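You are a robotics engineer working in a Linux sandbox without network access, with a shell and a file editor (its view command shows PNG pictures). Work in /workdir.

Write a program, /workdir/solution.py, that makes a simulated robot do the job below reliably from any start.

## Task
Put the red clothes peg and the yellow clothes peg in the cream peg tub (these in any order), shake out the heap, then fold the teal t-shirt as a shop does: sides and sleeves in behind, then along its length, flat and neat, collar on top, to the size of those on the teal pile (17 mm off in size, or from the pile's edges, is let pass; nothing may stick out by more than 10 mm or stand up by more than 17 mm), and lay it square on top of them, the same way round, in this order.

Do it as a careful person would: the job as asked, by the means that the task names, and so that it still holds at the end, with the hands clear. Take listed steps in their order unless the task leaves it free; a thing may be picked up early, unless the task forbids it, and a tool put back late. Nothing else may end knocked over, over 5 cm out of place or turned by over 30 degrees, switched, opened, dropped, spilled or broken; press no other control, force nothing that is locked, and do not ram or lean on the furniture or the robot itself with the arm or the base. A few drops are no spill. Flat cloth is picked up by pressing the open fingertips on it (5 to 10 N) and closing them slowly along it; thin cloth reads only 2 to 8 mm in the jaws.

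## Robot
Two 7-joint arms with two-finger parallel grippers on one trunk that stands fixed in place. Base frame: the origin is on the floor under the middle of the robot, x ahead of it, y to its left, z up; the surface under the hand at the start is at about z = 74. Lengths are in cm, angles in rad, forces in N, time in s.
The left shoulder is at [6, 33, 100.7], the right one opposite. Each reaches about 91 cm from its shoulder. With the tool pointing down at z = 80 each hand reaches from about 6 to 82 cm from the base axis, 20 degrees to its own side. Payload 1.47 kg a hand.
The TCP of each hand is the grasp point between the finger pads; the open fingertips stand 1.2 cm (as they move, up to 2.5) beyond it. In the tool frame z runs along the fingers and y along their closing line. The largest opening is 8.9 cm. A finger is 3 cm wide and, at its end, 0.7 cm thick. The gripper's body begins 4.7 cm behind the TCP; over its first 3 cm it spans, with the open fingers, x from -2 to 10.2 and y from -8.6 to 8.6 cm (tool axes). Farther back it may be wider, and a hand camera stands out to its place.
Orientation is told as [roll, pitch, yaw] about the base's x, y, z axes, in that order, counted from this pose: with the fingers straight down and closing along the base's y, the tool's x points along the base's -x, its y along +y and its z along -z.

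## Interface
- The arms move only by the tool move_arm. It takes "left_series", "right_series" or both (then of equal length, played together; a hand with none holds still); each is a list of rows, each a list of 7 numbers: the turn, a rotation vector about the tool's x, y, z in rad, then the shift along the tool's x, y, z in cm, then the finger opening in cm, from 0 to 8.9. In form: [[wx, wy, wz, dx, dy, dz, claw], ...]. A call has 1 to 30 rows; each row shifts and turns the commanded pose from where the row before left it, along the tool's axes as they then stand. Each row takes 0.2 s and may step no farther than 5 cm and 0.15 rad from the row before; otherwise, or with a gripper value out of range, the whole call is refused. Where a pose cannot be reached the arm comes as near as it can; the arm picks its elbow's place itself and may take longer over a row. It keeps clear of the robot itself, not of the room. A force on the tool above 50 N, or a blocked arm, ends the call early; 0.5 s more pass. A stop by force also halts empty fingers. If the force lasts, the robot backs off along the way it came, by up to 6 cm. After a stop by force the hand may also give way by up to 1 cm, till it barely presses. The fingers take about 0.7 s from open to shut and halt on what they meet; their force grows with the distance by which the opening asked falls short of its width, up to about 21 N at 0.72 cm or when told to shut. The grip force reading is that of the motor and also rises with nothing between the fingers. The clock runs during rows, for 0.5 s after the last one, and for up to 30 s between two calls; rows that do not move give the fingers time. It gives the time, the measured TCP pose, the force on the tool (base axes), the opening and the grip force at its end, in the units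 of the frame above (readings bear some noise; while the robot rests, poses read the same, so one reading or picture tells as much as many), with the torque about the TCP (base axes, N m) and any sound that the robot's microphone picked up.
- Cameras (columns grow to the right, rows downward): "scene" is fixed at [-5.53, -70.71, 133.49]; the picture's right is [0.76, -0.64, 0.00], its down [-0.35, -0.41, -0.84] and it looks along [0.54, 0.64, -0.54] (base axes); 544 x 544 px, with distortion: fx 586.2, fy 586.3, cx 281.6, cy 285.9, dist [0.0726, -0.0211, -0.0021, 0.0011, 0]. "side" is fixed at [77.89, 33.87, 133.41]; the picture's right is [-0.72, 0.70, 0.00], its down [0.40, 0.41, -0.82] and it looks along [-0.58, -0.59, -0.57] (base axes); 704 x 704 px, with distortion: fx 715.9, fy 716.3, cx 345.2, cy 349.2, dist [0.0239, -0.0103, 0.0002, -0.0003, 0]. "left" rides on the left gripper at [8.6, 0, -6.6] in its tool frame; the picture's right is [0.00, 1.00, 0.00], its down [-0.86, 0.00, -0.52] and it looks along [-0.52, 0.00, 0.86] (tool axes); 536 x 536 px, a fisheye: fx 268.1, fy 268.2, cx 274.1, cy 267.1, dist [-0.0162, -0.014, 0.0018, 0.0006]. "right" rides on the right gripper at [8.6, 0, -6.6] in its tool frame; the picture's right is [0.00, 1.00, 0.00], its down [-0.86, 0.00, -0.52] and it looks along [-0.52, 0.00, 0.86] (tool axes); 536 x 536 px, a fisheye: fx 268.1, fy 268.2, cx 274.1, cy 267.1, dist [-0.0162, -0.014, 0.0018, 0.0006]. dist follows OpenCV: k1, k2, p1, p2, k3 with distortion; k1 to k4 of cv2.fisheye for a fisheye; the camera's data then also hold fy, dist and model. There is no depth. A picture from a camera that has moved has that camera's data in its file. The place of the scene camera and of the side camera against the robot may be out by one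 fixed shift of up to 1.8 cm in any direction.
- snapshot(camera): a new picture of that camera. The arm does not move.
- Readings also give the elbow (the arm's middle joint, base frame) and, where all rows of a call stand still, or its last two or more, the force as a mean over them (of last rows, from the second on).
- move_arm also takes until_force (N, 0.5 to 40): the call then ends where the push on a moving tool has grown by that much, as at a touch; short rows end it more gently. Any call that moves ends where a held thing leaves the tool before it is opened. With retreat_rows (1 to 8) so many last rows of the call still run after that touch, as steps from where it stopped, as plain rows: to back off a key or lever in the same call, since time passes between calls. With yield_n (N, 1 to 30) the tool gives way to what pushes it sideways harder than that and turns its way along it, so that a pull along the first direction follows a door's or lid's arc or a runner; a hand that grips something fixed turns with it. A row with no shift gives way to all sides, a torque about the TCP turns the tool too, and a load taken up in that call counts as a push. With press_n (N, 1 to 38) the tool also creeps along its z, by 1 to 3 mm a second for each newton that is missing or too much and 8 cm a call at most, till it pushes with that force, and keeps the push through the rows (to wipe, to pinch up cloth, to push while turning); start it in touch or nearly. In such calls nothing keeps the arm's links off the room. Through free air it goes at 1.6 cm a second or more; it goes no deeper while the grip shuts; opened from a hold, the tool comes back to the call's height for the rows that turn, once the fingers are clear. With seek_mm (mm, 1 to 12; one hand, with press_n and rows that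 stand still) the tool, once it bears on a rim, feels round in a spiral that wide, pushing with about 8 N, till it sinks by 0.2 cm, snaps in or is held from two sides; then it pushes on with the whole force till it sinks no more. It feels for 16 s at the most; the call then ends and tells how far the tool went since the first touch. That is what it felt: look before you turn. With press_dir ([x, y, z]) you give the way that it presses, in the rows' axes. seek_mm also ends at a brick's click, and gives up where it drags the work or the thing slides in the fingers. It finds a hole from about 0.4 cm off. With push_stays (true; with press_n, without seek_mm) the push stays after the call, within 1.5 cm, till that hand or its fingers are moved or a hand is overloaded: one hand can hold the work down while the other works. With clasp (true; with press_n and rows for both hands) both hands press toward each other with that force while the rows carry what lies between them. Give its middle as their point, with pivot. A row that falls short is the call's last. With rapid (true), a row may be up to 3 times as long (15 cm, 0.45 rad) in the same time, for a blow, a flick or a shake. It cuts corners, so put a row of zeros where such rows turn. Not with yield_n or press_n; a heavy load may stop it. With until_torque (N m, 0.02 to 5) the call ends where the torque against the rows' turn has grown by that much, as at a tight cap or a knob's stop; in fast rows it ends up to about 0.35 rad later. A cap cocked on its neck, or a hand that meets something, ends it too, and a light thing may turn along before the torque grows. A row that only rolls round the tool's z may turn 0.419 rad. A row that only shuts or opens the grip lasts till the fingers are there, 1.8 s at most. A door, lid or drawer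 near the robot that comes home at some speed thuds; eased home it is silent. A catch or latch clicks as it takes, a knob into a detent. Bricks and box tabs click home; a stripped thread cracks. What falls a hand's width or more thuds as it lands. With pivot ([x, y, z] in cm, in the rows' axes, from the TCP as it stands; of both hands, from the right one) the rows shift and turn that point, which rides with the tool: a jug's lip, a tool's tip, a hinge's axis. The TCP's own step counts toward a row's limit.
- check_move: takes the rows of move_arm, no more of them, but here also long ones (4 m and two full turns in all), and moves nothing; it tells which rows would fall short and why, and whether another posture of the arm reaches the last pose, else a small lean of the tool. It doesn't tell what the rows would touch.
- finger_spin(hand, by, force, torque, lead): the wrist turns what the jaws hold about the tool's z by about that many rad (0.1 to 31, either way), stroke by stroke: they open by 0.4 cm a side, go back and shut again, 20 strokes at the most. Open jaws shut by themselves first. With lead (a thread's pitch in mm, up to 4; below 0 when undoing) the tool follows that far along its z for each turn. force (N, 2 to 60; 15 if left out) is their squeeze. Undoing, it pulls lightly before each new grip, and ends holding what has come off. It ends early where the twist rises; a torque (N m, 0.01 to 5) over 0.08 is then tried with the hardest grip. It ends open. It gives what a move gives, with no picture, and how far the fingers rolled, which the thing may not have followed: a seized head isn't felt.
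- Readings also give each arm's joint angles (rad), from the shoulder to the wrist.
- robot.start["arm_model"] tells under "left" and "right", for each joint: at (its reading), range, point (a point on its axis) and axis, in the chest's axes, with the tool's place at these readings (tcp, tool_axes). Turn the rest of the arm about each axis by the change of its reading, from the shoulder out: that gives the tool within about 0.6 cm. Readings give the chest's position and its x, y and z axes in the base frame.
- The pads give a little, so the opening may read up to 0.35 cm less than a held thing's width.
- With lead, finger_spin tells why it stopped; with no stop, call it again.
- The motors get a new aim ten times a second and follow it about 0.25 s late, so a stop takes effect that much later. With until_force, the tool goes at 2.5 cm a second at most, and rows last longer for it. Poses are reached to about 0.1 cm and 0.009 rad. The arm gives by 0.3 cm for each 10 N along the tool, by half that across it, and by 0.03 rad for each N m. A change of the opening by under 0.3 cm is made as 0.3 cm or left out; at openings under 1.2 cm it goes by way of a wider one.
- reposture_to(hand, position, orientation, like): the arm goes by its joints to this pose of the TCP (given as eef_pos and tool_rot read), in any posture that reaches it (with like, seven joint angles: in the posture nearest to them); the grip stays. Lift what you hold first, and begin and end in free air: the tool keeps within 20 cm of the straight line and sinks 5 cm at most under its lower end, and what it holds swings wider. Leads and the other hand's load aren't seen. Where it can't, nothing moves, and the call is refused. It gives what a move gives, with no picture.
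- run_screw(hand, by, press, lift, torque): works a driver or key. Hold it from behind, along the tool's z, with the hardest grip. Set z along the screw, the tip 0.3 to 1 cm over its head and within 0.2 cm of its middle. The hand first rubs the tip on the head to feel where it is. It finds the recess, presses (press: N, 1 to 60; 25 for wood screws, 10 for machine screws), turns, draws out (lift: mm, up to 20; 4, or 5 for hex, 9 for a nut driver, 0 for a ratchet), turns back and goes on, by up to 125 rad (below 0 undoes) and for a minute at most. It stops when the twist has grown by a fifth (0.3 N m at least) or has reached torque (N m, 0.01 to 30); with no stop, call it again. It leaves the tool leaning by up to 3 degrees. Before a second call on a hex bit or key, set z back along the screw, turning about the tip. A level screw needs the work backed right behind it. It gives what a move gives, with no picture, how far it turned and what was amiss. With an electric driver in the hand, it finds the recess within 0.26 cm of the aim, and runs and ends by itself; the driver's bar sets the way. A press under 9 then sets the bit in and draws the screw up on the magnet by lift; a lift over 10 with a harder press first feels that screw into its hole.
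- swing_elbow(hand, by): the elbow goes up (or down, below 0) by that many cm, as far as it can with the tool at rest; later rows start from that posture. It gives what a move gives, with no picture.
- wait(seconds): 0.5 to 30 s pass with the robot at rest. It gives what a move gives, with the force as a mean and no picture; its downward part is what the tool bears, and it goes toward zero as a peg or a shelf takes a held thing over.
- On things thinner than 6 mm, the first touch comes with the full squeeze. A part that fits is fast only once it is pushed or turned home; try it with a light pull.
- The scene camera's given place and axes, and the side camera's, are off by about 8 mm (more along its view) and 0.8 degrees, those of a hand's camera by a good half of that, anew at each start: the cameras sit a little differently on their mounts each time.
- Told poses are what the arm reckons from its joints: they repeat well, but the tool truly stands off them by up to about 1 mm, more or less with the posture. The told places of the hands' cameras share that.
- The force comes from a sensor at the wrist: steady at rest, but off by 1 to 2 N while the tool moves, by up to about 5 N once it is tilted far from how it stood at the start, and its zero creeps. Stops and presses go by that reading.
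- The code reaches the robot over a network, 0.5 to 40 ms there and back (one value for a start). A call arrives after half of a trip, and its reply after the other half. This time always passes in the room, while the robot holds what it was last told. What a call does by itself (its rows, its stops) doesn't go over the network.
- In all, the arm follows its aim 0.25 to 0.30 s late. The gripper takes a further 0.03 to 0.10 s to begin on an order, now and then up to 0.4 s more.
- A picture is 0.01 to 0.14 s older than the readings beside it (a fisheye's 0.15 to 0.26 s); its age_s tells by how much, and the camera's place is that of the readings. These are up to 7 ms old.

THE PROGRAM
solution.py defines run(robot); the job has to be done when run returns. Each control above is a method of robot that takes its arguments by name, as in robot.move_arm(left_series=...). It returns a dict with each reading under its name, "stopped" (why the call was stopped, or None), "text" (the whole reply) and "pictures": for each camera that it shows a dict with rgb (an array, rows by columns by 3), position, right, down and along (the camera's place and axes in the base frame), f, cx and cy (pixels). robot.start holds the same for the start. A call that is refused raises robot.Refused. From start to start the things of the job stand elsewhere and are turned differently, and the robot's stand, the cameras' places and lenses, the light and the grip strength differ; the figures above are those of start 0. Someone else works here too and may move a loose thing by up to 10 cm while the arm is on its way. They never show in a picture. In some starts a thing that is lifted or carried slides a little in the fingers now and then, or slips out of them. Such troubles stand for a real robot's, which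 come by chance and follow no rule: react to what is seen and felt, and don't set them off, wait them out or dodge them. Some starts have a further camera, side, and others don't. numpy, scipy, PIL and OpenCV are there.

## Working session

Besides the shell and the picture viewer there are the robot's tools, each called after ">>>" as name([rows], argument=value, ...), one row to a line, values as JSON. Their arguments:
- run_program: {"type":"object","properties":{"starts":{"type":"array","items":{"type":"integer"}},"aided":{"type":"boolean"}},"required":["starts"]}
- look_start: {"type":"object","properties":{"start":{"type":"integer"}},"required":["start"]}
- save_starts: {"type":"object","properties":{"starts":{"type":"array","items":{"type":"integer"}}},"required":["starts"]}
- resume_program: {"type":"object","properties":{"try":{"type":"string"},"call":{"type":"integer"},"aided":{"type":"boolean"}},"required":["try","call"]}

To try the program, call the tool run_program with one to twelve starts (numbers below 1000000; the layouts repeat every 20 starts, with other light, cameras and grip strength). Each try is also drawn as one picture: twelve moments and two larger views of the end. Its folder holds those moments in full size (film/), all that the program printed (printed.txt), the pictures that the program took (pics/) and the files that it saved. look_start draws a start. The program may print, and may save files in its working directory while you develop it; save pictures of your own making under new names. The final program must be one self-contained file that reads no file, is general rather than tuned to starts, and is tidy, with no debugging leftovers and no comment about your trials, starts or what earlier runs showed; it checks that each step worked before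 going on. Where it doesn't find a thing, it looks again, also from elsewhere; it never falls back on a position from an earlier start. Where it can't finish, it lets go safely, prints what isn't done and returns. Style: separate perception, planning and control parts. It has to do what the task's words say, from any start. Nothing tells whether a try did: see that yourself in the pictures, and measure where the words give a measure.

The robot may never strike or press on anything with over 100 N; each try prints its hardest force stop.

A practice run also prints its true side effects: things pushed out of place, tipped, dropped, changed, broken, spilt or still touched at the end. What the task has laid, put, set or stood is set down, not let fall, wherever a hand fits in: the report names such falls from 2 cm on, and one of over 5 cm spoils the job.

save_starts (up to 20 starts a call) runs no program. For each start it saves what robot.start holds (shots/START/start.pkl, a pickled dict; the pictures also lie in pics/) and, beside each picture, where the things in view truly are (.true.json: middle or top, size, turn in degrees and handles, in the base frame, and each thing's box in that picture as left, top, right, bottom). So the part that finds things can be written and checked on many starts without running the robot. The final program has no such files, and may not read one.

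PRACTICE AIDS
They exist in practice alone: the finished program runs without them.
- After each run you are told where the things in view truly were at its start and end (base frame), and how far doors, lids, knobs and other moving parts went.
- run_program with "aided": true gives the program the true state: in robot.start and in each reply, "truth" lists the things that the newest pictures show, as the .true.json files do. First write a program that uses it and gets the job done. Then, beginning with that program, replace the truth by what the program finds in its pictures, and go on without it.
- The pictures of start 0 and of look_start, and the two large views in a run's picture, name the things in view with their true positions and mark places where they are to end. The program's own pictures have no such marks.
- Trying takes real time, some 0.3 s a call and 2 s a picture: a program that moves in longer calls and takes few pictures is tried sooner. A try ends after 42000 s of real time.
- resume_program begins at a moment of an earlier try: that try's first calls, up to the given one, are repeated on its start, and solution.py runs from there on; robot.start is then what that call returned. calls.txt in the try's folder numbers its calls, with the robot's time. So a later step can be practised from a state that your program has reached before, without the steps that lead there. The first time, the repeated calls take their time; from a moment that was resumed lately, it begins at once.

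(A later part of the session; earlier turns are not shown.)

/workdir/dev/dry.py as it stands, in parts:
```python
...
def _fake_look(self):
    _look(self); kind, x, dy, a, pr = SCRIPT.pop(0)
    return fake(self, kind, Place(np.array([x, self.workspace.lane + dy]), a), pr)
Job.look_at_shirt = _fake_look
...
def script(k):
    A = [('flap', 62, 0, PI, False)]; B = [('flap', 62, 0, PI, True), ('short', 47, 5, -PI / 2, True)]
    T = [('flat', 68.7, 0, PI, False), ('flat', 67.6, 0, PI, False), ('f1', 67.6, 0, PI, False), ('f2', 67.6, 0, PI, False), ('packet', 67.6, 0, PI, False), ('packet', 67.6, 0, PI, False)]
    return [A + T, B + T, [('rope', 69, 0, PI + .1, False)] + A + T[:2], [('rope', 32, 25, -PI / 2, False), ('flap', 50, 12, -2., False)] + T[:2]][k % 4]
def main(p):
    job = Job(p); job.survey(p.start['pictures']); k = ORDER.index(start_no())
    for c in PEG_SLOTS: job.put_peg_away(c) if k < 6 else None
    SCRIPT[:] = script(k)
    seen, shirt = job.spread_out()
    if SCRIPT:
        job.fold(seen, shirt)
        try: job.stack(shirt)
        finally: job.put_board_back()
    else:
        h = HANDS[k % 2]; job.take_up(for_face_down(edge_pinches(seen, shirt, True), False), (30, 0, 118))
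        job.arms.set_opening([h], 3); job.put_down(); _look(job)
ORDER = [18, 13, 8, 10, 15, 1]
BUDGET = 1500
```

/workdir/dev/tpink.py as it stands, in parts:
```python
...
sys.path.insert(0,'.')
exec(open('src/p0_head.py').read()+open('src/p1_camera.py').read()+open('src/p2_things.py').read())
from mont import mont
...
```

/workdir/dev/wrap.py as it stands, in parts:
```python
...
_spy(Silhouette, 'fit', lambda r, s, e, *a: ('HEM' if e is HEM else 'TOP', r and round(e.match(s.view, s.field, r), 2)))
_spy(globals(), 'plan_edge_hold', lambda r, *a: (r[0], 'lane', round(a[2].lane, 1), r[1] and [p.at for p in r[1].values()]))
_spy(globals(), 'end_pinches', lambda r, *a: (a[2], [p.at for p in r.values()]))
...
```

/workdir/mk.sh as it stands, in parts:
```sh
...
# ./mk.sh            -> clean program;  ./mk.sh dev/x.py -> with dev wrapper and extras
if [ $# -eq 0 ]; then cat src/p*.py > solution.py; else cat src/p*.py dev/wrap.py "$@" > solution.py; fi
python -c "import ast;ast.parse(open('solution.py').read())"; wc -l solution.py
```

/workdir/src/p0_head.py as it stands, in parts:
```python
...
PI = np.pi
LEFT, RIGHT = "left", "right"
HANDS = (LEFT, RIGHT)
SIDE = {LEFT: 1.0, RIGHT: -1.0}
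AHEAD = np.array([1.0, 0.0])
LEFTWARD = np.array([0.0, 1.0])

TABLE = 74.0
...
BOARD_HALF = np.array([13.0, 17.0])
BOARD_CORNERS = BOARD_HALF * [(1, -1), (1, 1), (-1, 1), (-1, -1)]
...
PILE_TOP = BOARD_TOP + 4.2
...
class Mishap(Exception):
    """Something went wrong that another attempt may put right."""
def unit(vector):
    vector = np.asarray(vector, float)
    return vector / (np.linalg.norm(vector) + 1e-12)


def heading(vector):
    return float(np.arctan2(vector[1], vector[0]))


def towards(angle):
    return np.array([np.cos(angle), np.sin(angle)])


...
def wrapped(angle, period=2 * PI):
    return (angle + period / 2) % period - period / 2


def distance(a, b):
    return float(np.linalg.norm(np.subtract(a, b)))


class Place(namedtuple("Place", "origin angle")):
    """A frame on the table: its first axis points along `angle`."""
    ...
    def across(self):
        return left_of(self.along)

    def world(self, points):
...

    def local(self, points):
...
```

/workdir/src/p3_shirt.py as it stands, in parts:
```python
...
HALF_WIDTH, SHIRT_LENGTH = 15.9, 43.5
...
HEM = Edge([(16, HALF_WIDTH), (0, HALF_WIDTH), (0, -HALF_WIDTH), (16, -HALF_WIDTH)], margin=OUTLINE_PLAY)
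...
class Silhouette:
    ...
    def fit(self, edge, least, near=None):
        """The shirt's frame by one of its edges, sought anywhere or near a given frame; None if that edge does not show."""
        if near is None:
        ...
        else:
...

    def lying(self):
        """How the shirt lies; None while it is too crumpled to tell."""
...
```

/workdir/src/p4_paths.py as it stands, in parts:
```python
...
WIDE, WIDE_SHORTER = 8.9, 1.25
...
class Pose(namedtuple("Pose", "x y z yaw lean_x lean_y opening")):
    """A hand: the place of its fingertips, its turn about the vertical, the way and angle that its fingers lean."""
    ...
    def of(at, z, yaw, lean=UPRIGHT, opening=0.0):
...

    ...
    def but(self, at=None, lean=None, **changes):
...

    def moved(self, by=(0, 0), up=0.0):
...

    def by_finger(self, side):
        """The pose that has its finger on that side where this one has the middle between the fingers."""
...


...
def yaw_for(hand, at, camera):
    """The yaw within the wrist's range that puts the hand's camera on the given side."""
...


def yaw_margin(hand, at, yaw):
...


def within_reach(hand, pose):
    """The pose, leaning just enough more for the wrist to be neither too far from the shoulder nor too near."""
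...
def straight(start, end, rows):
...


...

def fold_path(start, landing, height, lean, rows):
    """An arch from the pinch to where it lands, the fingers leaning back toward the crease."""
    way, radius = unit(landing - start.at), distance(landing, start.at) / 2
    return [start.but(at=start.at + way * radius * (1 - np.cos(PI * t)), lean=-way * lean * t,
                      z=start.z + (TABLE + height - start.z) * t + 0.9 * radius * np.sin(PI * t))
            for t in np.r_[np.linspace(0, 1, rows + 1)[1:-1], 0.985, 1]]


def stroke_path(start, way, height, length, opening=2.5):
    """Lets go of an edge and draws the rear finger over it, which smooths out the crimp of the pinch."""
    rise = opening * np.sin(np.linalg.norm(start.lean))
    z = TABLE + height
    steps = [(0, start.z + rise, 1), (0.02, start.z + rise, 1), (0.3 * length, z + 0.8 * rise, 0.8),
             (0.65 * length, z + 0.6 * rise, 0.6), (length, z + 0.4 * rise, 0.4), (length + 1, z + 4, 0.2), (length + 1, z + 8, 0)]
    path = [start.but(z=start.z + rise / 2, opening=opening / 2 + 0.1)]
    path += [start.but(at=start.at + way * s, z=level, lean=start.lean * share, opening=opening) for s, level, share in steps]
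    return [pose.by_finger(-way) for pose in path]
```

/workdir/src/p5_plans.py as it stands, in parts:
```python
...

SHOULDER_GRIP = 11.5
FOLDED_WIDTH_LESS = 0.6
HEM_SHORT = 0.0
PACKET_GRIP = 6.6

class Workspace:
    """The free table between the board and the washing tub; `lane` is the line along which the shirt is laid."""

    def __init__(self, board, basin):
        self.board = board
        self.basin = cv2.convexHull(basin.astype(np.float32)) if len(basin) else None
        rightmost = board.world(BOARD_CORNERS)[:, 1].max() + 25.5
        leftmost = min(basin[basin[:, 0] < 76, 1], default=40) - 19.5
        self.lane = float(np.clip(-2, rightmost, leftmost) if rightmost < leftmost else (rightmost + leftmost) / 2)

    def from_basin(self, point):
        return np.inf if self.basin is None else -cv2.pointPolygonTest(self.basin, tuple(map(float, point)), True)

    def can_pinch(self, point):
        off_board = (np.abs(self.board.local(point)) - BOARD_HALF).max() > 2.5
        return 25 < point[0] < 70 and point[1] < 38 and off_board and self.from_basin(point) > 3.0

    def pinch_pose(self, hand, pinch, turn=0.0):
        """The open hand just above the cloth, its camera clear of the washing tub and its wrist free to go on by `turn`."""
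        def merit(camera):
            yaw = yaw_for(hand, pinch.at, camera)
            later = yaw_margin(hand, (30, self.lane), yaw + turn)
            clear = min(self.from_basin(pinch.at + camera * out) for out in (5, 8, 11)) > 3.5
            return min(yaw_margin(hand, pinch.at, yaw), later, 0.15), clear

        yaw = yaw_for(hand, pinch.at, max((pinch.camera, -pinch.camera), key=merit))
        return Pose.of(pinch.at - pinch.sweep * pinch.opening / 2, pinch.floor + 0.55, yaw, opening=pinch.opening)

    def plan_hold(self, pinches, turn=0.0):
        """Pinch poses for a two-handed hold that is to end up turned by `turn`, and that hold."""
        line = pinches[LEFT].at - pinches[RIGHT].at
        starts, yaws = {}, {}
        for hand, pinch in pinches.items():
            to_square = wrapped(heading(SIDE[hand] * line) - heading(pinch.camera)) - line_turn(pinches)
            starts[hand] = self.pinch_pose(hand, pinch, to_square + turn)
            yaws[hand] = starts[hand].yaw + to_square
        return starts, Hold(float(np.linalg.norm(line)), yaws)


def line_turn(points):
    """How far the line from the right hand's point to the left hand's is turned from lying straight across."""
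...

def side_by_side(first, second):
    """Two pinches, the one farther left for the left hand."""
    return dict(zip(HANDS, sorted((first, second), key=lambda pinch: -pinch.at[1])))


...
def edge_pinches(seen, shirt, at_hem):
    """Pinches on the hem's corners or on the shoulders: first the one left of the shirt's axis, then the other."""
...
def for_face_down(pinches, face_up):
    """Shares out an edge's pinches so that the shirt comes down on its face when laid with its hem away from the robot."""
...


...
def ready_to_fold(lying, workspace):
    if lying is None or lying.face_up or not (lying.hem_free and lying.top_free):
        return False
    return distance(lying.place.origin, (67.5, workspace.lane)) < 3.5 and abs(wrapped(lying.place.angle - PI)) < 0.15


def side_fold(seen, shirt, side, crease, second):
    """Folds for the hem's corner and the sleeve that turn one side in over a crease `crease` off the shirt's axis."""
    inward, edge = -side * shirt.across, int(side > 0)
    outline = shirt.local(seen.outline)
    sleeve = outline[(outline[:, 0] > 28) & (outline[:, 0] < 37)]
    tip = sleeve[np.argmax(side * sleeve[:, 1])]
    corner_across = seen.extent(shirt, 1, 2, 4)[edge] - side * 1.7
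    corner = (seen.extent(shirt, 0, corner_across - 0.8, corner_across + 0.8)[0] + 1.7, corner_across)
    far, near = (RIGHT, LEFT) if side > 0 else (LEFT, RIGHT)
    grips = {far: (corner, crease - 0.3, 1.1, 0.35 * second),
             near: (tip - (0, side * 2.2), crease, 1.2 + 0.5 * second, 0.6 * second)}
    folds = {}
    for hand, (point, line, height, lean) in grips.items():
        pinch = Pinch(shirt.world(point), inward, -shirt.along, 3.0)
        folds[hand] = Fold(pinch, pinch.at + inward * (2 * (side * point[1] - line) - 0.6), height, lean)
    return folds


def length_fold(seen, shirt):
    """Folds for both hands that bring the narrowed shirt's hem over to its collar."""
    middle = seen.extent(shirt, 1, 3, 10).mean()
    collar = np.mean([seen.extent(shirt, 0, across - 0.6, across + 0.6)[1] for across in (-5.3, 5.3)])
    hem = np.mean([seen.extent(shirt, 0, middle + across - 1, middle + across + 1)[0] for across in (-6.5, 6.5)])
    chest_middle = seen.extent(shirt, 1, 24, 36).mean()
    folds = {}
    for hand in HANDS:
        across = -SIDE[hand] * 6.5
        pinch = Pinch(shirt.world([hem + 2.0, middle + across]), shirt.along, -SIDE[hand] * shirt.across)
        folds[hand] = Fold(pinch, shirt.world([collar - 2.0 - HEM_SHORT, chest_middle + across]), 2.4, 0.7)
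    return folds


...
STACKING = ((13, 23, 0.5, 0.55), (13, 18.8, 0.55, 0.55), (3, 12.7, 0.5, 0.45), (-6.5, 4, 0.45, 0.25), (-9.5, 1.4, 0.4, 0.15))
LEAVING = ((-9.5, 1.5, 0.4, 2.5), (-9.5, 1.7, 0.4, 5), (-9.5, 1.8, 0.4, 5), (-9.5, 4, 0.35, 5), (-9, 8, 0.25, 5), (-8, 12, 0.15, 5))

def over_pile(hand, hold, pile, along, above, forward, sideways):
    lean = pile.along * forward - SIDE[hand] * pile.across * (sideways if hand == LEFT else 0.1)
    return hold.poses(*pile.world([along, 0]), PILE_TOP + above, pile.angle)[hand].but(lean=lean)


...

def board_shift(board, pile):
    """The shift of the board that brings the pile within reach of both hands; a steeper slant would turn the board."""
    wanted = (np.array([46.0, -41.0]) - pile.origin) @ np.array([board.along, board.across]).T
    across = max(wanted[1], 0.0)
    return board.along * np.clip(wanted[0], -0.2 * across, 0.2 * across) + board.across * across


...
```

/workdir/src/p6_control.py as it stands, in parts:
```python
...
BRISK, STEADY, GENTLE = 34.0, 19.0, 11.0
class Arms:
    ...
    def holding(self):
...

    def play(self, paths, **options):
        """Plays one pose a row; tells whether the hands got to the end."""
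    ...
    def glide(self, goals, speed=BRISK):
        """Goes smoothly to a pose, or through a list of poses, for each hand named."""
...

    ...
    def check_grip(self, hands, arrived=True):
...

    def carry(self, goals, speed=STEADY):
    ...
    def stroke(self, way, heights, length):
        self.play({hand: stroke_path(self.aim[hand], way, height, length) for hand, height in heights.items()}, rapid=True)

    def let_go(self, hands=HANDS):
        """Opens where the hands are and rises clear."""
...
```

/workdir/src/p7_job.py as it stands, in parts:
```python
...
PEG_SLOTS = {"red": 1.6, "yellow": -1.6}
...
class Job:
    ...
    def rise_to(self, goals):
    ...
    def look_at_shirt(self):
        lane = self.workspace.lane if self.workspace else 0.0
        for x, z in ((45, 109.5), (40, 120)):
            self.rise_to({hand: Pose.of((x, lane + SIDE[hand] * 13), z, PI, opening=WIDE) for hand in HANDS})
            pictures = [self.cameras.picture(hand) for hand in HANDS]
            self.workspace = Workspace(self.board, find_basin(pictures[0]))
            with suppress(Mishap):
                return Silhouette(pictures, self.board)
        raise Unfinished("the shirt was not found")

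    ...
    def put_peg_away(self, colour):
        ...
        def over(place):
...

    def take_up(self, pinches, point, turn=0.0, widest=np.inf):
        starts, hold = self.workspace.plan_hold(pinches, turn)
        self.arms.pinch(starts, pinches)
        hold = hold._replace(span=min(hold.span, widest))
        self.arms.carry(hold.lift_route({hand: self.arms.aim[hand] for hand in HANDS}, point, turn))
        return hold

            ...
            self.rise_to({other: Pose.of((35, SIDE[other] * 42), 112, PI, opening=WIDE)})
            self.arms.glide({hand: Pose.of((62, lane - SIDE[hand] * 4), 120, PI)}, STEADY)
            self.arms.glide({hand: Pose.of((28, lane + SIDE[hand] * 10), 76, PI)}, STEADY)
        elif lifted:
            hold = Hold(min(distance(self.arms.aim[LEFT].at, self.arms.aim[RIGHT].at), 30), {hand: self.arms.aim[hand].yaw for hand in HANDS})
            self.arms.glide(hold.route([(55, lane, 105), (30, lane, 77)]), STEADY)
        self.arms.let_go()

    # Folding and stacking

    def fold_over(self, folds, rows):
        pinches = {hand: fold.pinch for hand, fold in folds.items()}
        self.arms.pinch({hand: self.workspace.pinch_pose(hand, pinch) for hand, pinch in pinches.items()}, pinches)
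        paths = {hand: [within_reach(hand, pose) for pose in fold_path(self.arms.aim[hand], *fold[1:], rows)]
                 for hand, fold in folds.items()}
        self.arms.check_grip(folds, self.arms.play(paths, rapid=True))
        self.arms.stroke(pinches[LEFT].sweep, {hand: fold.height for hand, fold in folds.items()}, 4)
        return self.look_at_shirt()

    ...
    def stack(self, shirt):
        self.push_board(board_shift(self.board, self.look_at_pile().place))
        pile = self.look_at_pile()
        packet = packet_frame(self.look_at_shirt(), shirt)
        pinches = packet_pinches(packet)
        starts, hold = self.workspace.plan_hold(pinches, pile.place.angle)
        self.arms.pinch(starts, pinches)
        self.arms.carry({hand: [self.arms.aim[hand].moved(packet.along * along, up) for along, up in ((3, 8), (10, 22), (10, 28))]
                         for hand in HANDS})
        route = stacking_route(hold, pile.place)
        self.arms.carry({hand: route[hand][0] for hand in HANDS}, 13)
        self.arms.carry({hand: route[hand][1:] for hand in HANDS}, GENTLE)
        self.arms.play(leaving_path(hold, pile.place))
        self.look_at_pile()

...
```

View /workdir/pics/t.png

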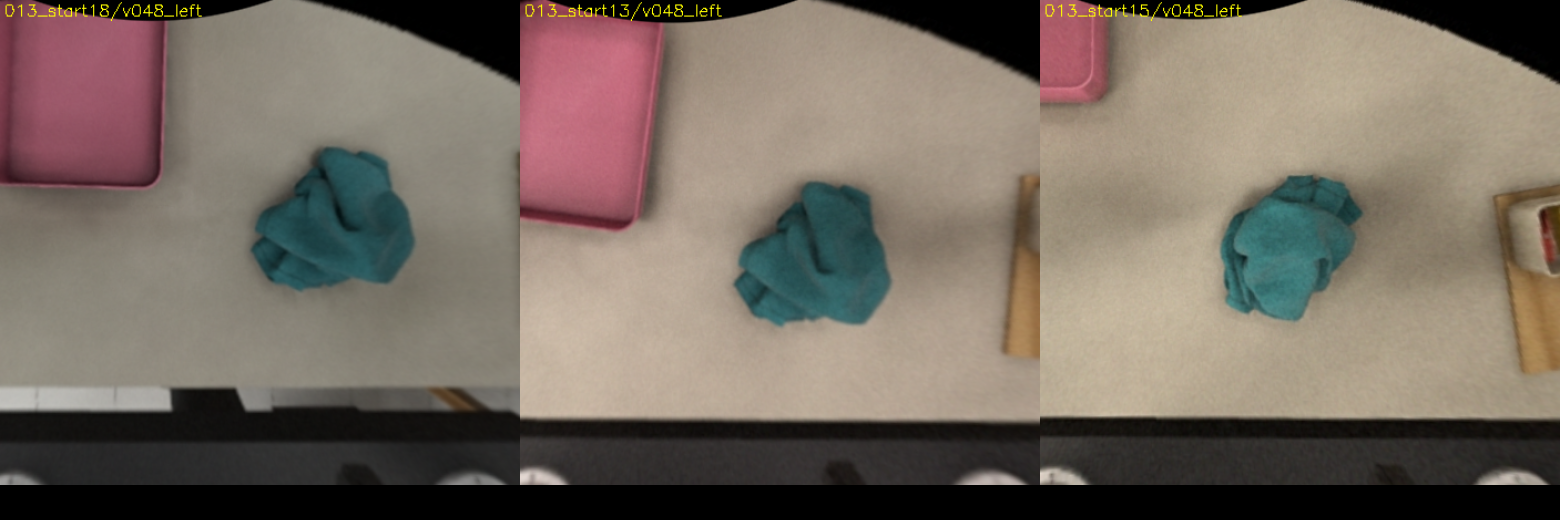

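```bash
cd /workdir && grep -n "out of reach\|stopped\|Mishap" runs/013_start*/log.txt | grep -v "until_force=3 stopped" | cut -c1-420; cat dev/e5.py | head -80
```

```text
runs/013_start1/log.txt:103:#90 t=141.7 rt=11 n=15 fold/fold_over L[25.1, 4.2, 82.3] F[0.3, 0.2, -0.1] g0.0 R[26.2, -8.6, 84.7] F[-0.2, -0.3, 0.0] g0.0  right hand out of reach, approached as far as the arm can: row 13 (row 13: the arm would meet the robot's body; short by 2.5 cm and 0.035 rad)
runs/013_start1/log.txt:104:   !! Mishap ('the grip was lost or the way was blocked',) ['fold', 'fold_over']
runs/013_start1/log.txt:118:    raise Mishap("the grip was lost or the way was blocked")
runs/013_start1/log.txt:119:<run_path>.Mishap: the grip was lost or the way was blocked
runs/013_start13/log.txt:90:#77 t=114.4 rt=7 n=8 fold/fold_over L[65.8, -6.8, 84.9] F[-0.2, -0.2, 0.2] g2.52 R[35.5, -12.5, 85.6] F[0.1, -0.2, -0.6] g2.52  left hand out of reach, approached as far as the arm can: row 8 (row 8: the arm is stretched; short by 0.8 cm and 0.0 rad)
runs/013_start13/log.txt:96:#83 t=122.1 rt=26 n=11 fold/fold_over L[35.5, -22.0, 84.1] F[-0.1, -0.4, 0.1] g0.0 R[65.9, -17.0, 80.8] F[-0.1, 0.0, -0.7] g0.72  left hand out of reach, approached as far as the arm can: row 4 (row 4: the arm would meet the other arm; short by 3.2 cm and 0.052 rad)
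runs/013_start13/log.txt:97:   !! Mishap ('the grip was lost or the way was blocked',) ['fold', 'fold_over']
runs/013_start13/log.txt:111:    raise Mishap("the grip was lost or the way was blocked")
runs/013_start13/log.txt:112:<run_path>.Mishap: the grip was lost or the way was blocked
runs/013_start15/log.txt:94:#82 t=120.3 rt=22 n=15 fold/fold_over L[25.2, 4.5, 81.8] F[0.7, -0.3, -0.2] g0.0 R[26.3, -8.5, 84.7] F[-0.3, -0.4, 0.5] g0.0  right hand out of reach, approached as far as the arm can: row 13 (row 13: the arm would meet the robot's body; short by 2.7 cm and 0.035 rad)
runs/013_start15/log.txt:95:   !! Mishap ('the grip was lost or the way was blocked',) ['fold', 'fold_over']
runs/013_start15/log.txt:109:    raise Mishap("the grip was lost or the way was blocked")
runs/013_start15/log.txt:110:<run_path>.Mishap: the grip was lost or the way was blocked
runs/013_start18/log.txt:81:#69 t=102.6 rt=25 n=8 fold/fold_over L[65.7, -8.1, 77.6] F[-0.2, 0.6, -0.1] g2.49 R[35.7, -14.2, 77.6] F[0.2, -0.2, 0.1] g2.49  left hand out of reach, approached as far as the arm can: row 6 (row 6: the arm is stretched; short by 0.5 cm and 0.0 rad)
runs/013_start18/log.txt:93:   !! Mishap ('a hand did not get to its place',) ['fold', 'fold_over']
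runs/013_start18/log.txt:110:    raise Mishap("a hand did not get to its place")
runs/013_start18/log.txt:111:<run_path>.Mishap: a hand did not get to its place
def shirt_frame(b):
    t=b.shirt(); C=np.array(t['own_corners'])[:,:2]; N=np.array(t['neck'][:2])
    o=C[:2].mean(0); v=unit(N-o); u=np.array([v[1],-v[0]])
    H=sorted(C[:2],key=lambda p:-p@u); S=sorted(C[2:],key=lambda p:-p@u)
    log('frame',o,v,[np.round([(p-o)@u,(p-o)@v],1) for p in [*H,*S,N]])
    return o,u,v,H,S,N
def run(robot):
    b=Body(robot); sg={L:1,R_:-1}; yc=-2; X=np.array([1.,0])
    Y={h:b.aim[h][1] for h in HANDS}
    ease(b,{h:b.pose(h,at=[14,Y[h],121]) for h in HANDS},11)
    b.snap('side','h1');b.snap('scene','h1')
    ease(b,{h:[b.pose(h,at=[x,Y[h],z]) for x,z in [(16,118),(28,111),(61,79),(64.5,77.3)]] for h in HANDS},18)
    b.snap('side','h2')
    stroke(b,HANDS,X,{h:74.8 for h in HANDS},3.)
    survey(b,'flat',(43,yc))
    o,u,v,H,S,N=shirt_frame(b)
    if (N-o)@v<39: return
        far,near=(L,R_) if s>0 else (R_,L); n=-s*u
        m={far:H[i]+n*1.7+v*1.7,near:S[i]+n*2.2-v*1.5}
        edge_pinch(b,{far:(m[far],n,-v),near:(m[near],n,-v)},w=3.,tag=f's{i}p')
        fold_arc(b,{h:p+n*(2*(s*(p-o)@u-(9.45 if h==near else 9.1))-0.6) for h,p in m.items()},n,{far:1.1,near:1.2+0.5*i},{far:0.35*i,near:0.6*i})
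        b.snap(far,f's{i}a');b.snap(near,f's{i}a')
        stroke(b,HANDS,n,{far:75.1,near:75.2+0.5*i})
        b.fast({near:b.pose(near,at=[35,yc-s*15,100]),far:b.pose(far,at=[55,yc+s*15,100])})
        survey(b,f's{i}',(43,yc))
    b.snap('side','s1')
    t=b.shirt(); o2=np.array(t['own_corners'])[:2,:2].mean(0); N=np.array(t['neck'][:2])
    Ltot=(N-o)@v+0.5; vf=Ltot-23.2
    m={h:o+sg[h]*u*6.5+v*2.0 for h in HANDS}
    edge_pinch(b,{h:(m[h],v,sg[h]*u) for h in HANDS},w=3.2,tag='lp')
    fold_arc(b,{h:p+v*(2*(vf-2.0)-1.5) for h,p in m.items()},v,{h:2.4 for h in HANDS},{h:0.7 for h in HANDS},rows=14)
    b.snap(L,'la');b.snap('side','la')
    stroke(b,HANDS,v,{h:76.3 for h in HANDS})
    survey(b,'l',(38,yc));b.snap('side','l')
    log(b.shirt())
    C=np.array(b.shirt()['corners'])[:,:2]; e=C[np.argsort(C@v)[:2]].mean(0)
    b.fast({L:b.pose(L,at=[40,35,112])})
    edge_pinch(b,{R_:(e+v*3.5,v,-u)},w=6.,floor=74.5,tag='tp')
    a=b.aim[R_]
    ease(b,{R_:[b.pose(R_,by=[*(v*5),10]),b.pose(R_,by=[*(v*16),22]),b.pose(R_,by=[*(v*18),30])]},10)
    b.snap('side','t1');b.snap('scene','t1');b.snap(L,'t1')
    c=np.array([43.1,-52.6]); d=np.array([np.cos(0.017),np.sin(0.017)]); yaw=0.5*PI+0.017
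    ease(b,{R_:b.pose(R_,at=[*(c+d*13),106],yaw=yaw)},14)
    b.snap('side','t2');b.snap('scene','t2')
    ease(b,{R_:[tip_pose(b,R_,[*(c+d*s),z],lean(d,tl)) for s,z,tl in [(12,99.5,0),(7,95.5,0.1),(-6,83,0.6),(-9,80.3,0.85)]]},14)
    b.snap('side','t3');b.snap('scene','t3')
    a=b.aim[R_]; z=frame(a)[:,2]
    b.play({R_:np.array([b.pose(R_,claw=2,by=[0,0,.02]),b.pose(R_,claw=3.5,by=[*(-d*.5),0.4]),b.pose(R_,claw=3.5,by=[*(-d*2.5),0.6]),b.pose(R_,claw=3.5,by=[*(-d*5),2]),b.pose(R_,claw=3.5,by=[*(-d*5),6])])})
    b.fast({R_:b.pose(R_,at=[40,-52,108],yaw=PI,tilt=[0,0],claw=8.9)})
    b.snap('side','t4');b.snap('scene','t4');b.snap(R_,'t4')
    log(b.shirt())
```

View /workdir/runs/013_start13/film.png

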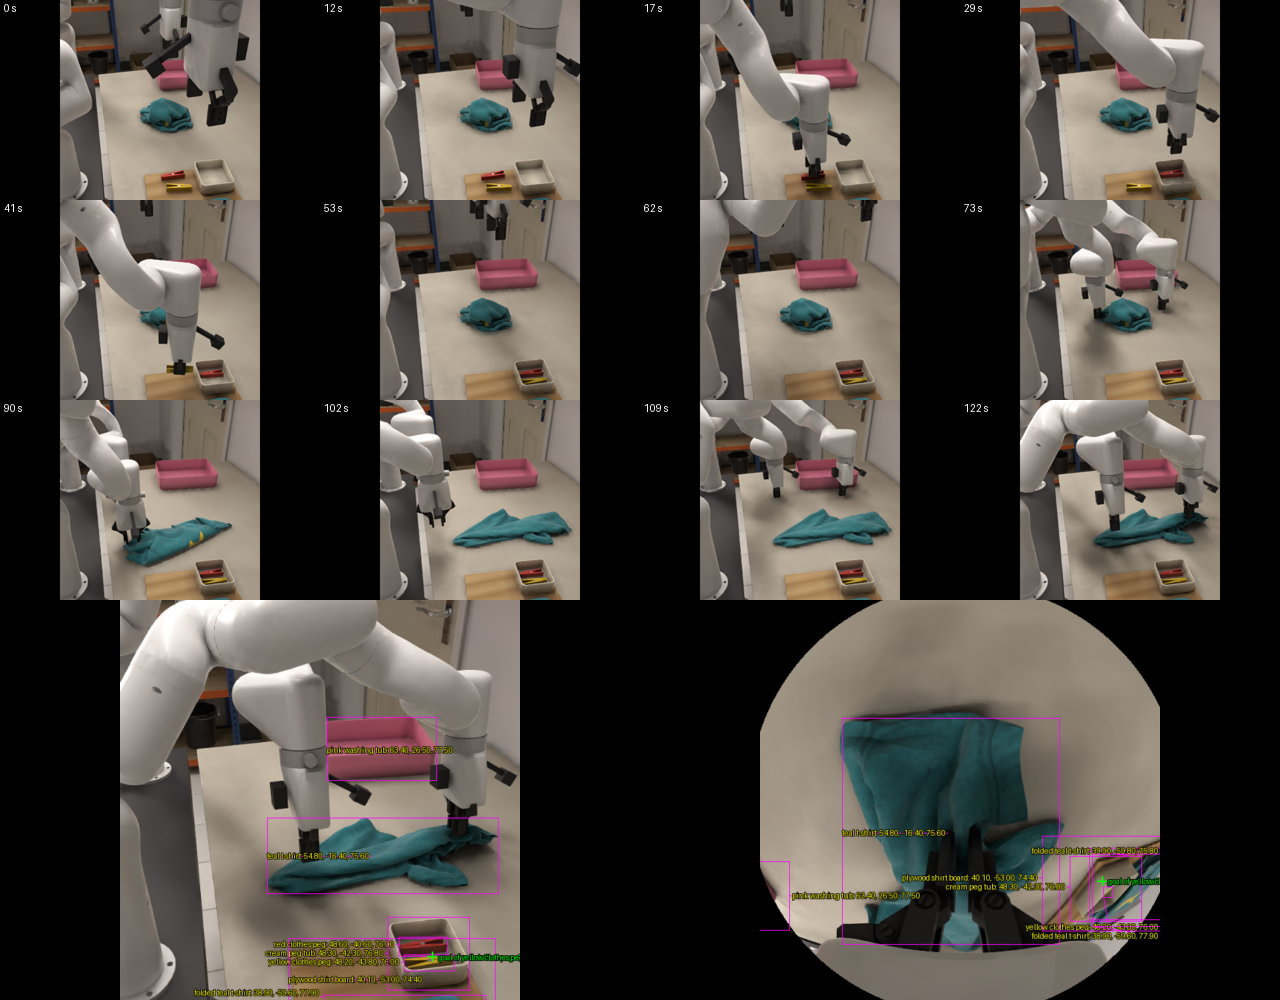

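```bash
cd /workdir && python - <<'E'
import re
def sub(f,a,b,n=1):
    s=open(f).read(); assert s.count(a)>=1,(f,a); open(f,'w').write(s.replace(a,b))
P4,P5,P6,P7='src/p4_paths.py','src/p5_plans.py','src/p6_control.py','src/p7_job.py'
sub(P4,'''def fold_path(start, landing, height, lean, rows):
    """An arch from the pinch to where it lands, the fingers leaning back toward the crease."""
    way, radius = unit(landing - start.at), distance(landing, start.at) / 2
    return [start.but(at=start.at + way * radius * (1 - np.cos(PI * t)), lean=-way * lean * t,
                      z=start.z + (TABLE + height - start.z) * t + 0.9 * radius * np.sin(PI * t))
            for t in np.r_[np.linspace(0, 1, rows + 1)[1:-1], 0.985, 1]]


def stroke_path(start, way, height, length, opening=2.5):''','''def fold_path(hand, start, fold, rows):
    """An arch from the pinch to where it lands, the wrist going ahead of the fingers."""
    way, radius = unit(fold.landing - start.at), distance(fold.landing, start.at) / 2
    arch = [start.but(at=start.at + way * radius * (1 - np.cos(PI * t)), lean=-way * fold.lean * min(2 * t, 1),
                      z=start.z + (TABLE + fold.height - start.z) * t + 0.9 * radius * np.sin(PI * t))
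            for t in np.r_[np.linspace(0, 1, rows + 1)[1:-1], 0.985, 1]]
    return [within_reach(hand, pose) for pose in arch]


def stroke_path(hand, start, way, height, length, opening=2.5):''')
sub(P4,"    return [pose.by_finger(-way) for pose in path]","    return [within_reach(hand, pose).by_finger(-way) for pose in path]")
sub(P6,"stroke_path(self.aim[hand], way","stroke_path(hand, self.aim[hand], way")

s=open(P5).read()
a=s.index('class Workspace:'); b=s.index('def side_by_side')
s=s[:a]+'''class Workspace:
    """The free table between the board and the washing tub; the shirt is laid along the first axis of `lane`."""

    def __init__(self, board, basin):
        self.board = board
        self.basin = cv2.convexHull(basin.astype(np.float32)) if len(basin) else None
        collar = np.array([25.0, max(-2.0, board.world(BOARD_CORNERS)[:, 1].max() + 25.5)])
        for slant in np.arange(0, -0.3, -0.01):
            self.lane = Place(collar - 25.0 * towards(slant), slant)
            corner, side = (self.from_basin(self.lane.world([along, HALF_WIDTH])) for along in (HEM_AT - 1.7, 48))
            if corner > 6.3 and side > 2.0:
                break

    def from_basin(self, point):
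        return np.inf if self.basin is None else -cv2.pointPolygonTest(self.basin, tuple(map(float, point)), True)

    def can_pinch(self, point):
        off_board = (np.abs(self.board.local(point)) - BOARD_HALF).max() > 2.5
        return 25 < point[0] < 72 and point[1] < 38 and off_board and self.from_basin(point) > 3.0

    def pinch_poses(self, pinches, turns=dict.fromkeys(HANDS, 0.0)):
        """The open hands just above the cloth, their cameras clear and their wrists free to go on by `turns`."""
        sides = (1, -1) if distance(pinches[LEFT].at, pinches[RIGHT].at) > 18 else (1,)

        def merit(hand, at, camera):
            yaw = yaw_for(hand, at, camera)
            later = yaw_margin(hand, self.lane.world([30, 0]), yaw + turns[hand])
            clear = min(self.from_basin(at + camera * out) for out in (4, 7, 10)) > 1.0
            return min(yaw_margin(hand, at, yaw), later, 0.15), clear

        poses = {}
        for hand, pinch in pinches.items():
            camera = max((side * pinch.camera for side in sides), key=lambda camera: merit(hand, pinch.at, camera))
            poses[hand] = Pose.of(pinch.at - pinch.sweep * pinch.opening / 2, pinch.floor + 0.55,
                                  yaw_for(hand, pinch.at, camera), opening=pinch.opening)
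        return poses

    def plan_hold(self, pinches, lane):
        """Pinch poses for a two-handed hold that is to stand across a lane, and that hold."""
        line = pinches[LEFT].at - pinches[RIGHT].at
        turns = {hand: wrapped(heading(SIDE[hand] * line) - heading(pinch.camera)) - line_turn(pinches) + lane.angle
                 for hand, pinch in pinches.items()}
        starts = self.pinch_poses(pinches, turns)
        return starts, Hold(lane, float(np.linalg.norm(line)), {hand: starts[hand].yaw + turns[hand] for hand in HANDS})


def line_turn(points):
    """How far the line from the right hand's point to the left hand's is turned from lying straight across."""
    return wrapped(heading(points[LEFT].at - points[RIGHT].at) - PI / 2)


class Hold(namedtuple("Hold", "lane span yaws")):
    """Two hands on the cloth, side by side across a lane: how far apart they are, and their yaws."""

    def pose(self, hand, along, z):
        return Pose.of(self.lane.world([along, SIDE[hand] * self.span / 2]), z, self.yaws[hand])

    def route(self, *points):
        return {hand: [self.pose(hand, *point) for point in points] for hand in HANDS}

    def lift_route(self, starts, along, z):
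        """From the pinches up to a point of the lane, turning about the middle between the hands."""
        middle = (np.mean([pose.at for pose in starts.values()], 0) + self.lane.world([along, 0])) / 2
        back = (line_turn(starts) - self.lane.angle) / 2
        halfway = Hold(Place(middle, self.lane.angle + back), self.span, {hand: yaw + back for hand, yaw in self.yaws.items()})
        return {hand: [starts[hand].moved(up=5), halfway.pose(hand, 0, (TABLE + z) / 2), self.pose(hand, along, z)]
                for hand in HANDS}


'''+s[b:]
s=s.replace('''SHOULDER_GRIP = 11.5
FOLDED_WIDTH_LESS = 0.6
''','''HEM_AT = 67.5
SHOULDER_GRIP = 11.5
''')
s=s.replace('''    return distance(lying.place.origin, (67.5, workspace.lane)) < 3.5 and abs(wrapped(lying.place.angle - PI)) < 0.15''',
'''    lane = workspace.lane
    return distance(lying.place.origin, lane.world([HEM_AT, 0])) < 3.5 and abs(wrapped(lying.place.angle - lane.angle - PI)) < 0.15''')
s=s.replace('''    grips = {far: (corner, crease - 0.3, 1.1, 0.35 * second),
             near: (tip - (0, side * 2.2), crease, 1.2 + 0.5 * second, 0.6 * second)}''','''    grips = {far: (corner, crease - 0.3, 1.1, 0.2), near: (tip - (0, side * 2.2), crease, 1.2 + 0.5 * second, 0.6)}''')
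s=s.replace("chest_middle + across]), 2.4, 0.7)","chest_middle + across]), 2.4, 0.4)")
a=s.index('def over_pile'); b=s.index('def board_shift')
s=s[:a]+'''def over_pile(hand, hold, along, above, forward, sideways):
    lean = hold.lane.along * forward - SIDE[hand] * hold.lane.across * (sideways if hand == LEFT else 0.1)
    return within_reach(hand, hold.pose(hand, along, PILE_TOP + above).but(lean=lean))


def stacking_route(hold):
    """Sets the hanging packet's collar on the pile's far edge and lays the rest down toward the robot."""
    return {hand: [over_pile(hand, hold, *step) for step in STACKING] for hand in HANDS}


def leaving_path(hold):
    """Opens with the upper fingers at rest, so that the lower ones slip out from under the crease, and rises."""
    return {hand: [over_pile(hand, hold, along, above, forward, 0.15).but(opening=opening).by_finger(hold.lane.along)
                   for along, above, forward, opening in LEAVING] for hand in HANDS}


'''+s[b:]
open(P5,'w').write(s)

s=open(P7).read()
s=s.replace('''        lane = self.workspace.lane if self.workspace else 0.0
        for x, z in ((45, 109.5), (40, 120)):
            self.rise_to({hand: Pose.of((x, lane + SIDE[hand] * 13), z, PI, opening=WIDE) for hand in HANDS})''','''        y = self.workspace.lane.world([45, 0])[1] if self.workspace else 0.0
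        for x, z in ((45, 109.5), (40, 120)):
            self.rise_to({hand: Pose.of((x, y + SIDE[hand] * 13), z, PI, opening=WIDE) for hand in HANDS})''')
a=s.index('    def take_up('); b=s.index('    # Folding and stacking')
s=s[:a]+'''    def take_up(self, pinches, lane, along, z, widest=np.inf):
        starts, hold = self.workspace.plan_hold(pinches, lane)
        self.arms.pinch(starts, pinches)
        hold = hold._replace(span=min(hold.span, widest))
        self.arms.carry(hold.lift_route(self.arms.aim, along, z))
        return hold

    def lay_down(self, hold, route, way):
        self.arms.carry(hold.route(*route))
        self.arms.stroke(way * hold.lane.along, dict.fromkeys(HANDS, 0.8), 3)

    def shake_out(self, pinches):
        """Shakes the shirt while it hangs slack, draws it taut, and lays it down toward the robot."""
        hold = self.take_up(pinches, self.workspace.lane, 42, 113, widest=30)
        hold = hold._replace(span=max(hold.span, 26))
        self.arms.check_grip(HANDS, self.arms.play(hold.route(*[(45, 124), (45, 124), (41, 113), (41, 113)] * 3), rapid=True))
        taut, rows = hold._replace(span=46), int((46 - hold.span) / 0.7) + 1
        self.arms.play({hand: straight(self.arms.aim[hand], taut.pose(hand, 41, 113), rows) for hand in HANDS}, until_force=3)
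        self.arms.check_grip(HANDS)
        hold = hold._replace(span=distance(self.arms.aim[LEFT].at, self.arms.aim[RIGHT].at) - 1.0)
        self.arms.carry(hold.route((43, 113), (60, 113), (62, 107), (45, 87.5), (28, 75.6)), 21)
        self.arms.let_go()

    def lay_by_hem(self, pinches):
        hold = self.take_up(pinches, self.workspace.lane, 16, 118.6)
        self.lay_down(hold, [(18, 115.6), (30, 108.6), (63, 76.6), (66.5, 74.9)], 1)

    def lay_by_shoulders(self, pinches):
        hold = self.take_up(pinches, self.workspace.lane, 73.5, 116)
        self.lay_down(hold, [(72, 113), (61, 105), (32.3, 76.6), (28.8, 74.9)], -1)

    def turn_round(self, pinches):
        """For a shirt on its back: puts the hem down turned by a right angle, and lays it out with the hands changed over."""
        crosswise = Place(np.array([47.0, 0.0]), PI / 2)
        self.lay_down(self.take_up(pinches, crosswise, -14, 114), [(-19, 110), (-17, 95), (-2, 76.6), (1, 74.9)], 1)
        seen = self.look_at_shirt()
        shirt = seen.fit(HEM, 0.6, Place(crosswise.world([3.2, 0]), -PI / 2))
        if shirt is None:
            raise Mishap("the hem did not come down flat")
        self.lay_by_hem(for_face_down(edge_pinches(seen, shirt, True), True))

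    def put_down(self):
        """After a mishap: lays what the hands still hold on the table and lets go."""
        aim, lane = self.arms.aim, self.workspace.lane
        lifted = [hand for hand in self.arms.holding() if aim[hand].z > 95]
        if len(lifted) == 1:
            hand, = lifted
            other, = set(HANDS) - {hand}
            self.rise_to({other: Pose.of((35, SIDE[other] * 42), 112, PI, opening=WIDE)})
            self.arms.glide({hand: Pose.of(lane.world([62, -SIDE[hand] * 4]), 120, PI)}, STEADY)
            self.arms.glide({hand: Pose.of(lane.world([28, SIDE[hand] * 10]), 76, PI)}, STEADY)
        elif lifted:
            hold = Hold(lane, min(distance(aim[LEFT].at, aim[RIGHT].at), 30), {hand: aim[hand].yaw for hand in HANDS})
            self.arms.glide(hold.route((55, 105), (30, 77)), STEADY)
        self.arms.let_go()

'''+s[b:]
s=s.replace('''        self.arms.pinch({hand: self.workspace.pinch_pose(hand, pinch) for hand, pinch in pinches.items()}, pinches)
        paths = {hand: [within_reach(hand, pose) for pose in fold_path(self.arms.aim[hand], *fold[1:], rows)]
                 for hand, fold in folds.items()}
''','''        self.arms.pinch(self.workspace.pinch_poses(pinches), pinches)
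        paths = {hand: fold_path(hand, self.arms.aim[hand], fold, rows) for hand, fold in folds.items()}
''')
s=s.replace("plan_hold(pinches, pile.place.angle)","plan_hold(pinches, pile.place)").replace("stacking_route(hold, pile.place)","stacking_route(hold)").replace("leaving_path(hold, pile.place)","leaving_path(hold)")
open(P7,'w').write(s)
sub('src/p0_head.py',"LEFTWARD = np.array([0.0, 1.0])\n","")
sub('dev/wrap.py',"round(a[2].lane, 1)","(a[2].lane.world([25, 0]), round(a[2].lane.angle, 2))")
sub('dev/dry.py',"Place(np.array([x, self.workspace.lane + dy]), a)","Place(self.workspace.lane.world([x, dy]), a + self.workspace.lane.angle)")
sub('dev/dry.py',"False), (30, 0, 118))","False), job.workspace.lane, 30, 118)")
sub('dev/dry.py',"    for c in PEG_SLOTS: job.put_peg_away(c) if k < 6 else None\n","")
sub('dev/dry.py',"return [A + T, B + T, [('rope', 69, 0, PI + .1, False)] + A + T[:2], [('rope', 32, 25, -PI / 2, False), ('flap', 50, 12, -2., False)] + T[:2]][k % 4]","return [[('rope', 69, 0, PI + .1, False)] + A + T, B + T, T, T][k % 4]")
sub('dev/dry.py',"ORDER = [18, 13, 8, 10, 15, 1]","ORDER = [18, 13, 15, 6]")
E
grep -n "LEFTWARD\|AHEAD" src/*.py; ./mk.sh dev/dry.py; python dev/mock.py 18 13 15 && tail -5 /tmp/mock_start18/log.txt /tmp/mock_start13/log.txt | cut -c1-250
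```

```text
src/p0_head.py:19:AHEAD = np.array([1.0, 0.0])
src/p7_job.py:28:            self.arms.glide({hand: Pose.of_camera(SURVEY_MIDDLE[hand] + offset, yaw, lean * AHEAD) for hand in HANDS})
1333 solution.pytail: option used in invalid context -- 5
```

```bash
cd /workdir && for n in 18 13 15; do tail -n 3 /tmp/mock_start$n/log.txt | cut -c1-250; done
```

```text
   > find_board Place(origin=array([ 41.39, -48.78]), angle=np.float64(-0.1487321401256876))
   > find_pile Pile(place=Place(origin=array([ 39.79, -55.3 ]), angle=-0.1265919963319948), length=np.float64(22.59320316875919), width=np.float64(18.71089026106815))
END 4
   > find_board Place(origin=array([ 41.39, -48.78]), angle=np.float64(-0.1487321401256876))
   > find_pile Pile(place=Place(origin=array([ 39.79, -55.3 ]), angle=-0.1265919963319948), length=np.float64(22.59320316875919), width=np.float64(18.71089026106815))
END 3
   > find_board Place(origin=array([ 41.39, -48.78]), angle=np.float64(-0.1487321401256876))
   > find_pile Pile(place=Place(origin=array([ 39.79, -55.3 ]), angle=-0.1265919963319948), length=np.float64(22.59320316875919), width=np.float64(18.71089026106815))
END 3
```

>>> run_program(starts=[18,13,15,6], aided=true)

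```text
start 18: the program ran to its end; ended at 180 s after 94 calls; force stops 0; side effects: none; picture: runs/014_start18/film.png
truly, at the start (base frame, cm): red clothes peg middle [41.1, -43.3, 75.6], turned -83.0 degrees; peg tub top [52.7, -45.8, 75.2], turned -87.0 degrees; yellow clothes peg middle [41.3, -48.8, 75.6], turned -83.0 degrees; teal t-shirt middle [48.1, -12.3, 77.0], its own corners (two of the hem, then the upper outer ends) [[55.2, -11.5, 74.2], [49.7, -12.1, 74.1], [44.5, -2.1, 74.1], [54.1, -19.8, 74.1]], the middle of its top edge [39.5, -9.6, 74.4], 20% lying open; folded teal t-shirt middle [46.0, -64.2, 77.9], turned -86.0 degrees; plywood shirt board middle [46.2, -57.6, 74.4], turned -87.0 degrees; folded teal t-shirt middle [47.2, -63.6, 75.8], turned -89.0 degrees; cream peg tub middle [52.7, -45.8, 76.8], turned -87.0 degrees
truly, at the end (base frame, cm): red clothes peg middle [39.9, -42.2, 75.6], turned -88.0 degrees; peg tub top [51.3, -46.0, 75.2], turned -91.0 degrees; yellow clothes peg middle [39.6, -47.7, 75.6], turned -88.0 degrees; teal t-shirt middle [47.1, -33.8, 76.3], its own corners (two of the hem, then the upper outer ends) [[55.7, -22.7, 74.2], [48.9, -28.2, 74.2], [39.9, -25.4, 74.1], [53.2, -39.4, 74.1]], the middle of its top edge [37.8, -32.4, 74.2], 24% lying open; folded teal t-shirt middle [43.0, -63.5, 77.9], turned -91.0 degrees; folded teal t-shirt middle [44.0, -63.3, 75.8], turned -94.0 degrees; plywood shirt board middle [43.8, -56.9, 74.4], turned -92.0 degrees; cream peg tub middle [51.3, -46.0, 76.8], turned -91.0 degrees; pink washing tub middle [68.0, 22.6, 77.5], turned -2.0 degrees
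CRASH

start 13: the program ran to its end; ended at 71 s after 42 calls; force stops 0; side effects: none; picture: runs/014_start13/film.png
truly, at the start (base frame, cm): red clothes peg middle [37.2, -38.1, 75.6], turned -92.0 degrees; peg tub top [48.3, -42.3, 75.2], turned -96.0 degrees; yellow clothes peg middle [37.6, -42.8, 75.6], turned 75.0 degrees; teal t-shirt middle [43.1, -7.2, 77.0], its own corners (two of the hem, then the upper outer ends) [[50.2, -6.5, 74.2], [44.7, -7.1, 74.1], [39.5, 2.9, 74.1], [49.1, -14.8, 74.1]], the middle of its top edge [34.5, -4.6, 74.4], 20% lying open; folded teal t-shirt middle [38.9, -59.6, 77.9], turned -95.0 degrees; folded teal t-shirt middle [39.9, -59.8, 75.8], turned -97.0 degrees; plywood shirt board middle [40.1, -53.0, 74.4], turned -96.0 degrees; cream peg tub middle [48.3, -42.3, 76.8], turned -96.0 degrees; pink washing tub middle [63.4, 26.5, 77.5], turned -8.0 degrees
truly, at the end (base frame, cm): red clothes peg middle [37.2, -38.1, 75.6], turned -92.0 degrees; peg tub top [48.3, -42.3, 75.2], turned -96.0 degrees; yellow clothes peg middle [37.6, -42.8, 75.6], turned 75.0 degrees; teal t-shirt middle [45.4, -17.6, 75.7], its own corners (two of the hem, then the upper outer ends) [[45.5, -19.9, 74.6], [60.4, -24.1, 74.3], [66.1, -17.3, 74.7], [30.0, -17.4, 74.1]], the middle of its top edge [42.5, -23.9, 76.2], 35% lying open; pink washing tub middle [63.4, 26.5, 77.5], turned -8.0 degrees
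CRASH

start 15: the program ran to its end; ended at 120 s after 69 calls; force stops 0; side effects: none; picture: runs/014_start15/film.png
truly, at the start (base frame, cm): red clothes peg middle [34.7, -35.4, 75.6], turned -76.0 degrees; peg tub top [46.6, -36.5, 75.2], turned -80.0 degrees; yellow clothes peg middle [35.7, -40.9, 75.6], turned -76.0 degrees; teal t-shirt middle [44.9, 0.3, 77.0], its own corners (two of the hem, then the upper outer ends) [[37.8, -0.5, 74.2], [43.3, 0.1, 74.1], [48.5, -9.9, 74.1], [38.9, 7.8, 74.1]], the middle of its top edge [53.5, -2.4, 74.4], 20% lying open; folded teal t-shirt middle [42.2, -55.6, 77.9], turned -79.0 degrees; folded teal t-shirt middle [43.3, -54.4, 75.8], turned -82.0 degrees; plywood shirt board middle [41.6, -49.0, 74.4], turned -80.0 degrees; cream peg tub middle [46.6, -36.5, 76.8], turned -80.0 degrees
truly, at the end (base frame, cm): red clothes peg middle [35.0, -35.4, 75.6], turned -77.0 degrees; peg tub top [46.8, -36.5, 75.2], turned -81.0 degrees; yellow clothes peg middle [35.9, -40.8, 75.6], turned -77.0 degrees; teal t-shirt middle [44.8, 1.1, 76.7], its own corners (two of the hem, then the upper outer ends) [[37.7, 0.0, 74.2], [43.3, 0.1, 74.1], [48.5, -9.9, 74.1], [40.4, 9.9, 74.1]], the middle of its top edge [53.5, -2.4, 74.4], 21% lying open; cream peg tub middle [46.8, -36.5, 76.8], turned -81.0 degrees; plywood shirt board middle [41.7, -49.0, 74.4], turned -81.0 degrees; folded teal t-shirt middle [42.3, -55.7, 77.9], turned -80.0 degrees; folded teal t-shirt middle [43.3, -54.5, 75.8], turned -82.0 degrees

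start 6: the program ran to its end; ended at 116 s after 69 calls; force stops 0; side effects: none; picture: runs/014_start6/film.png
truly, at the start (base frame, cm): red clothes peg middle [40.2, -32.0, 75.6], turned -91.0 degrees; peg tub top [51.4, -36.0, 75.2], turned -95.0 degrees; yellow clothes peg middle [39.7, -37.4, 75.6], turned -91.0 degrees; teal t-shirt middle [49.9, 0.3, 77.0], its own corners (two of the hem, then the upper outer ends) [[42.8, -0.5, 74.2], [48.3, 0.1, 74.1], [53.5, -9.9, 74.1], [43.9, 7.8, 74.1]], the middle of its top edge [58.5, -2.4, 74.4], 20% lying open; folded teal t-shirt middle [42.2, -53.4, 77.9], turned -94.0 degrees; folded teal t-shirt middle [43.2, -53.5, 75.8], turned -97.0 degrees; plywood shirt board middle [43.3, -46.8, 74.4], turned -95.0 degrees; cream peg tub middle [51.4, -36.0, 76.8], turned -95.0 degrees
truly, at the end (base frame, cm): red clothes peg middle [40.4, -32.3, 75.6], turned -93.0 degrees; peg tub top [51.5, -36.6, 75.2], turned -96.0 degrees; yellow clothes peg middle [39.7, -37.8, 75.6], turned -93.0 degrees; teal t-shirt middle [49.9, 0.3, 77.0], its own corners (two of the hem, then the upper outer ends) [[42.8, -0.5, 74.2], [48.3, 0.1, 74.1], [53.5, -9.9, 74.1], [43.9, 7.8, 74.1]], the middle of its top edge [58.5, -2.4, 74.4], 20% lying open; cream peg tub middle [51.5, -36.6, 76.8], turned -96.0 degrees; plywood shirt board middle [43.2, -47.2, 74.4], turned -97.0 degrees; folded teal t-shirt middle [41.9, -53.7, 77.9], turned -95.0 degrees; folded teal t-shirt middle [42.9, -53.9, 75.8], turned -98.0 degrees
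```

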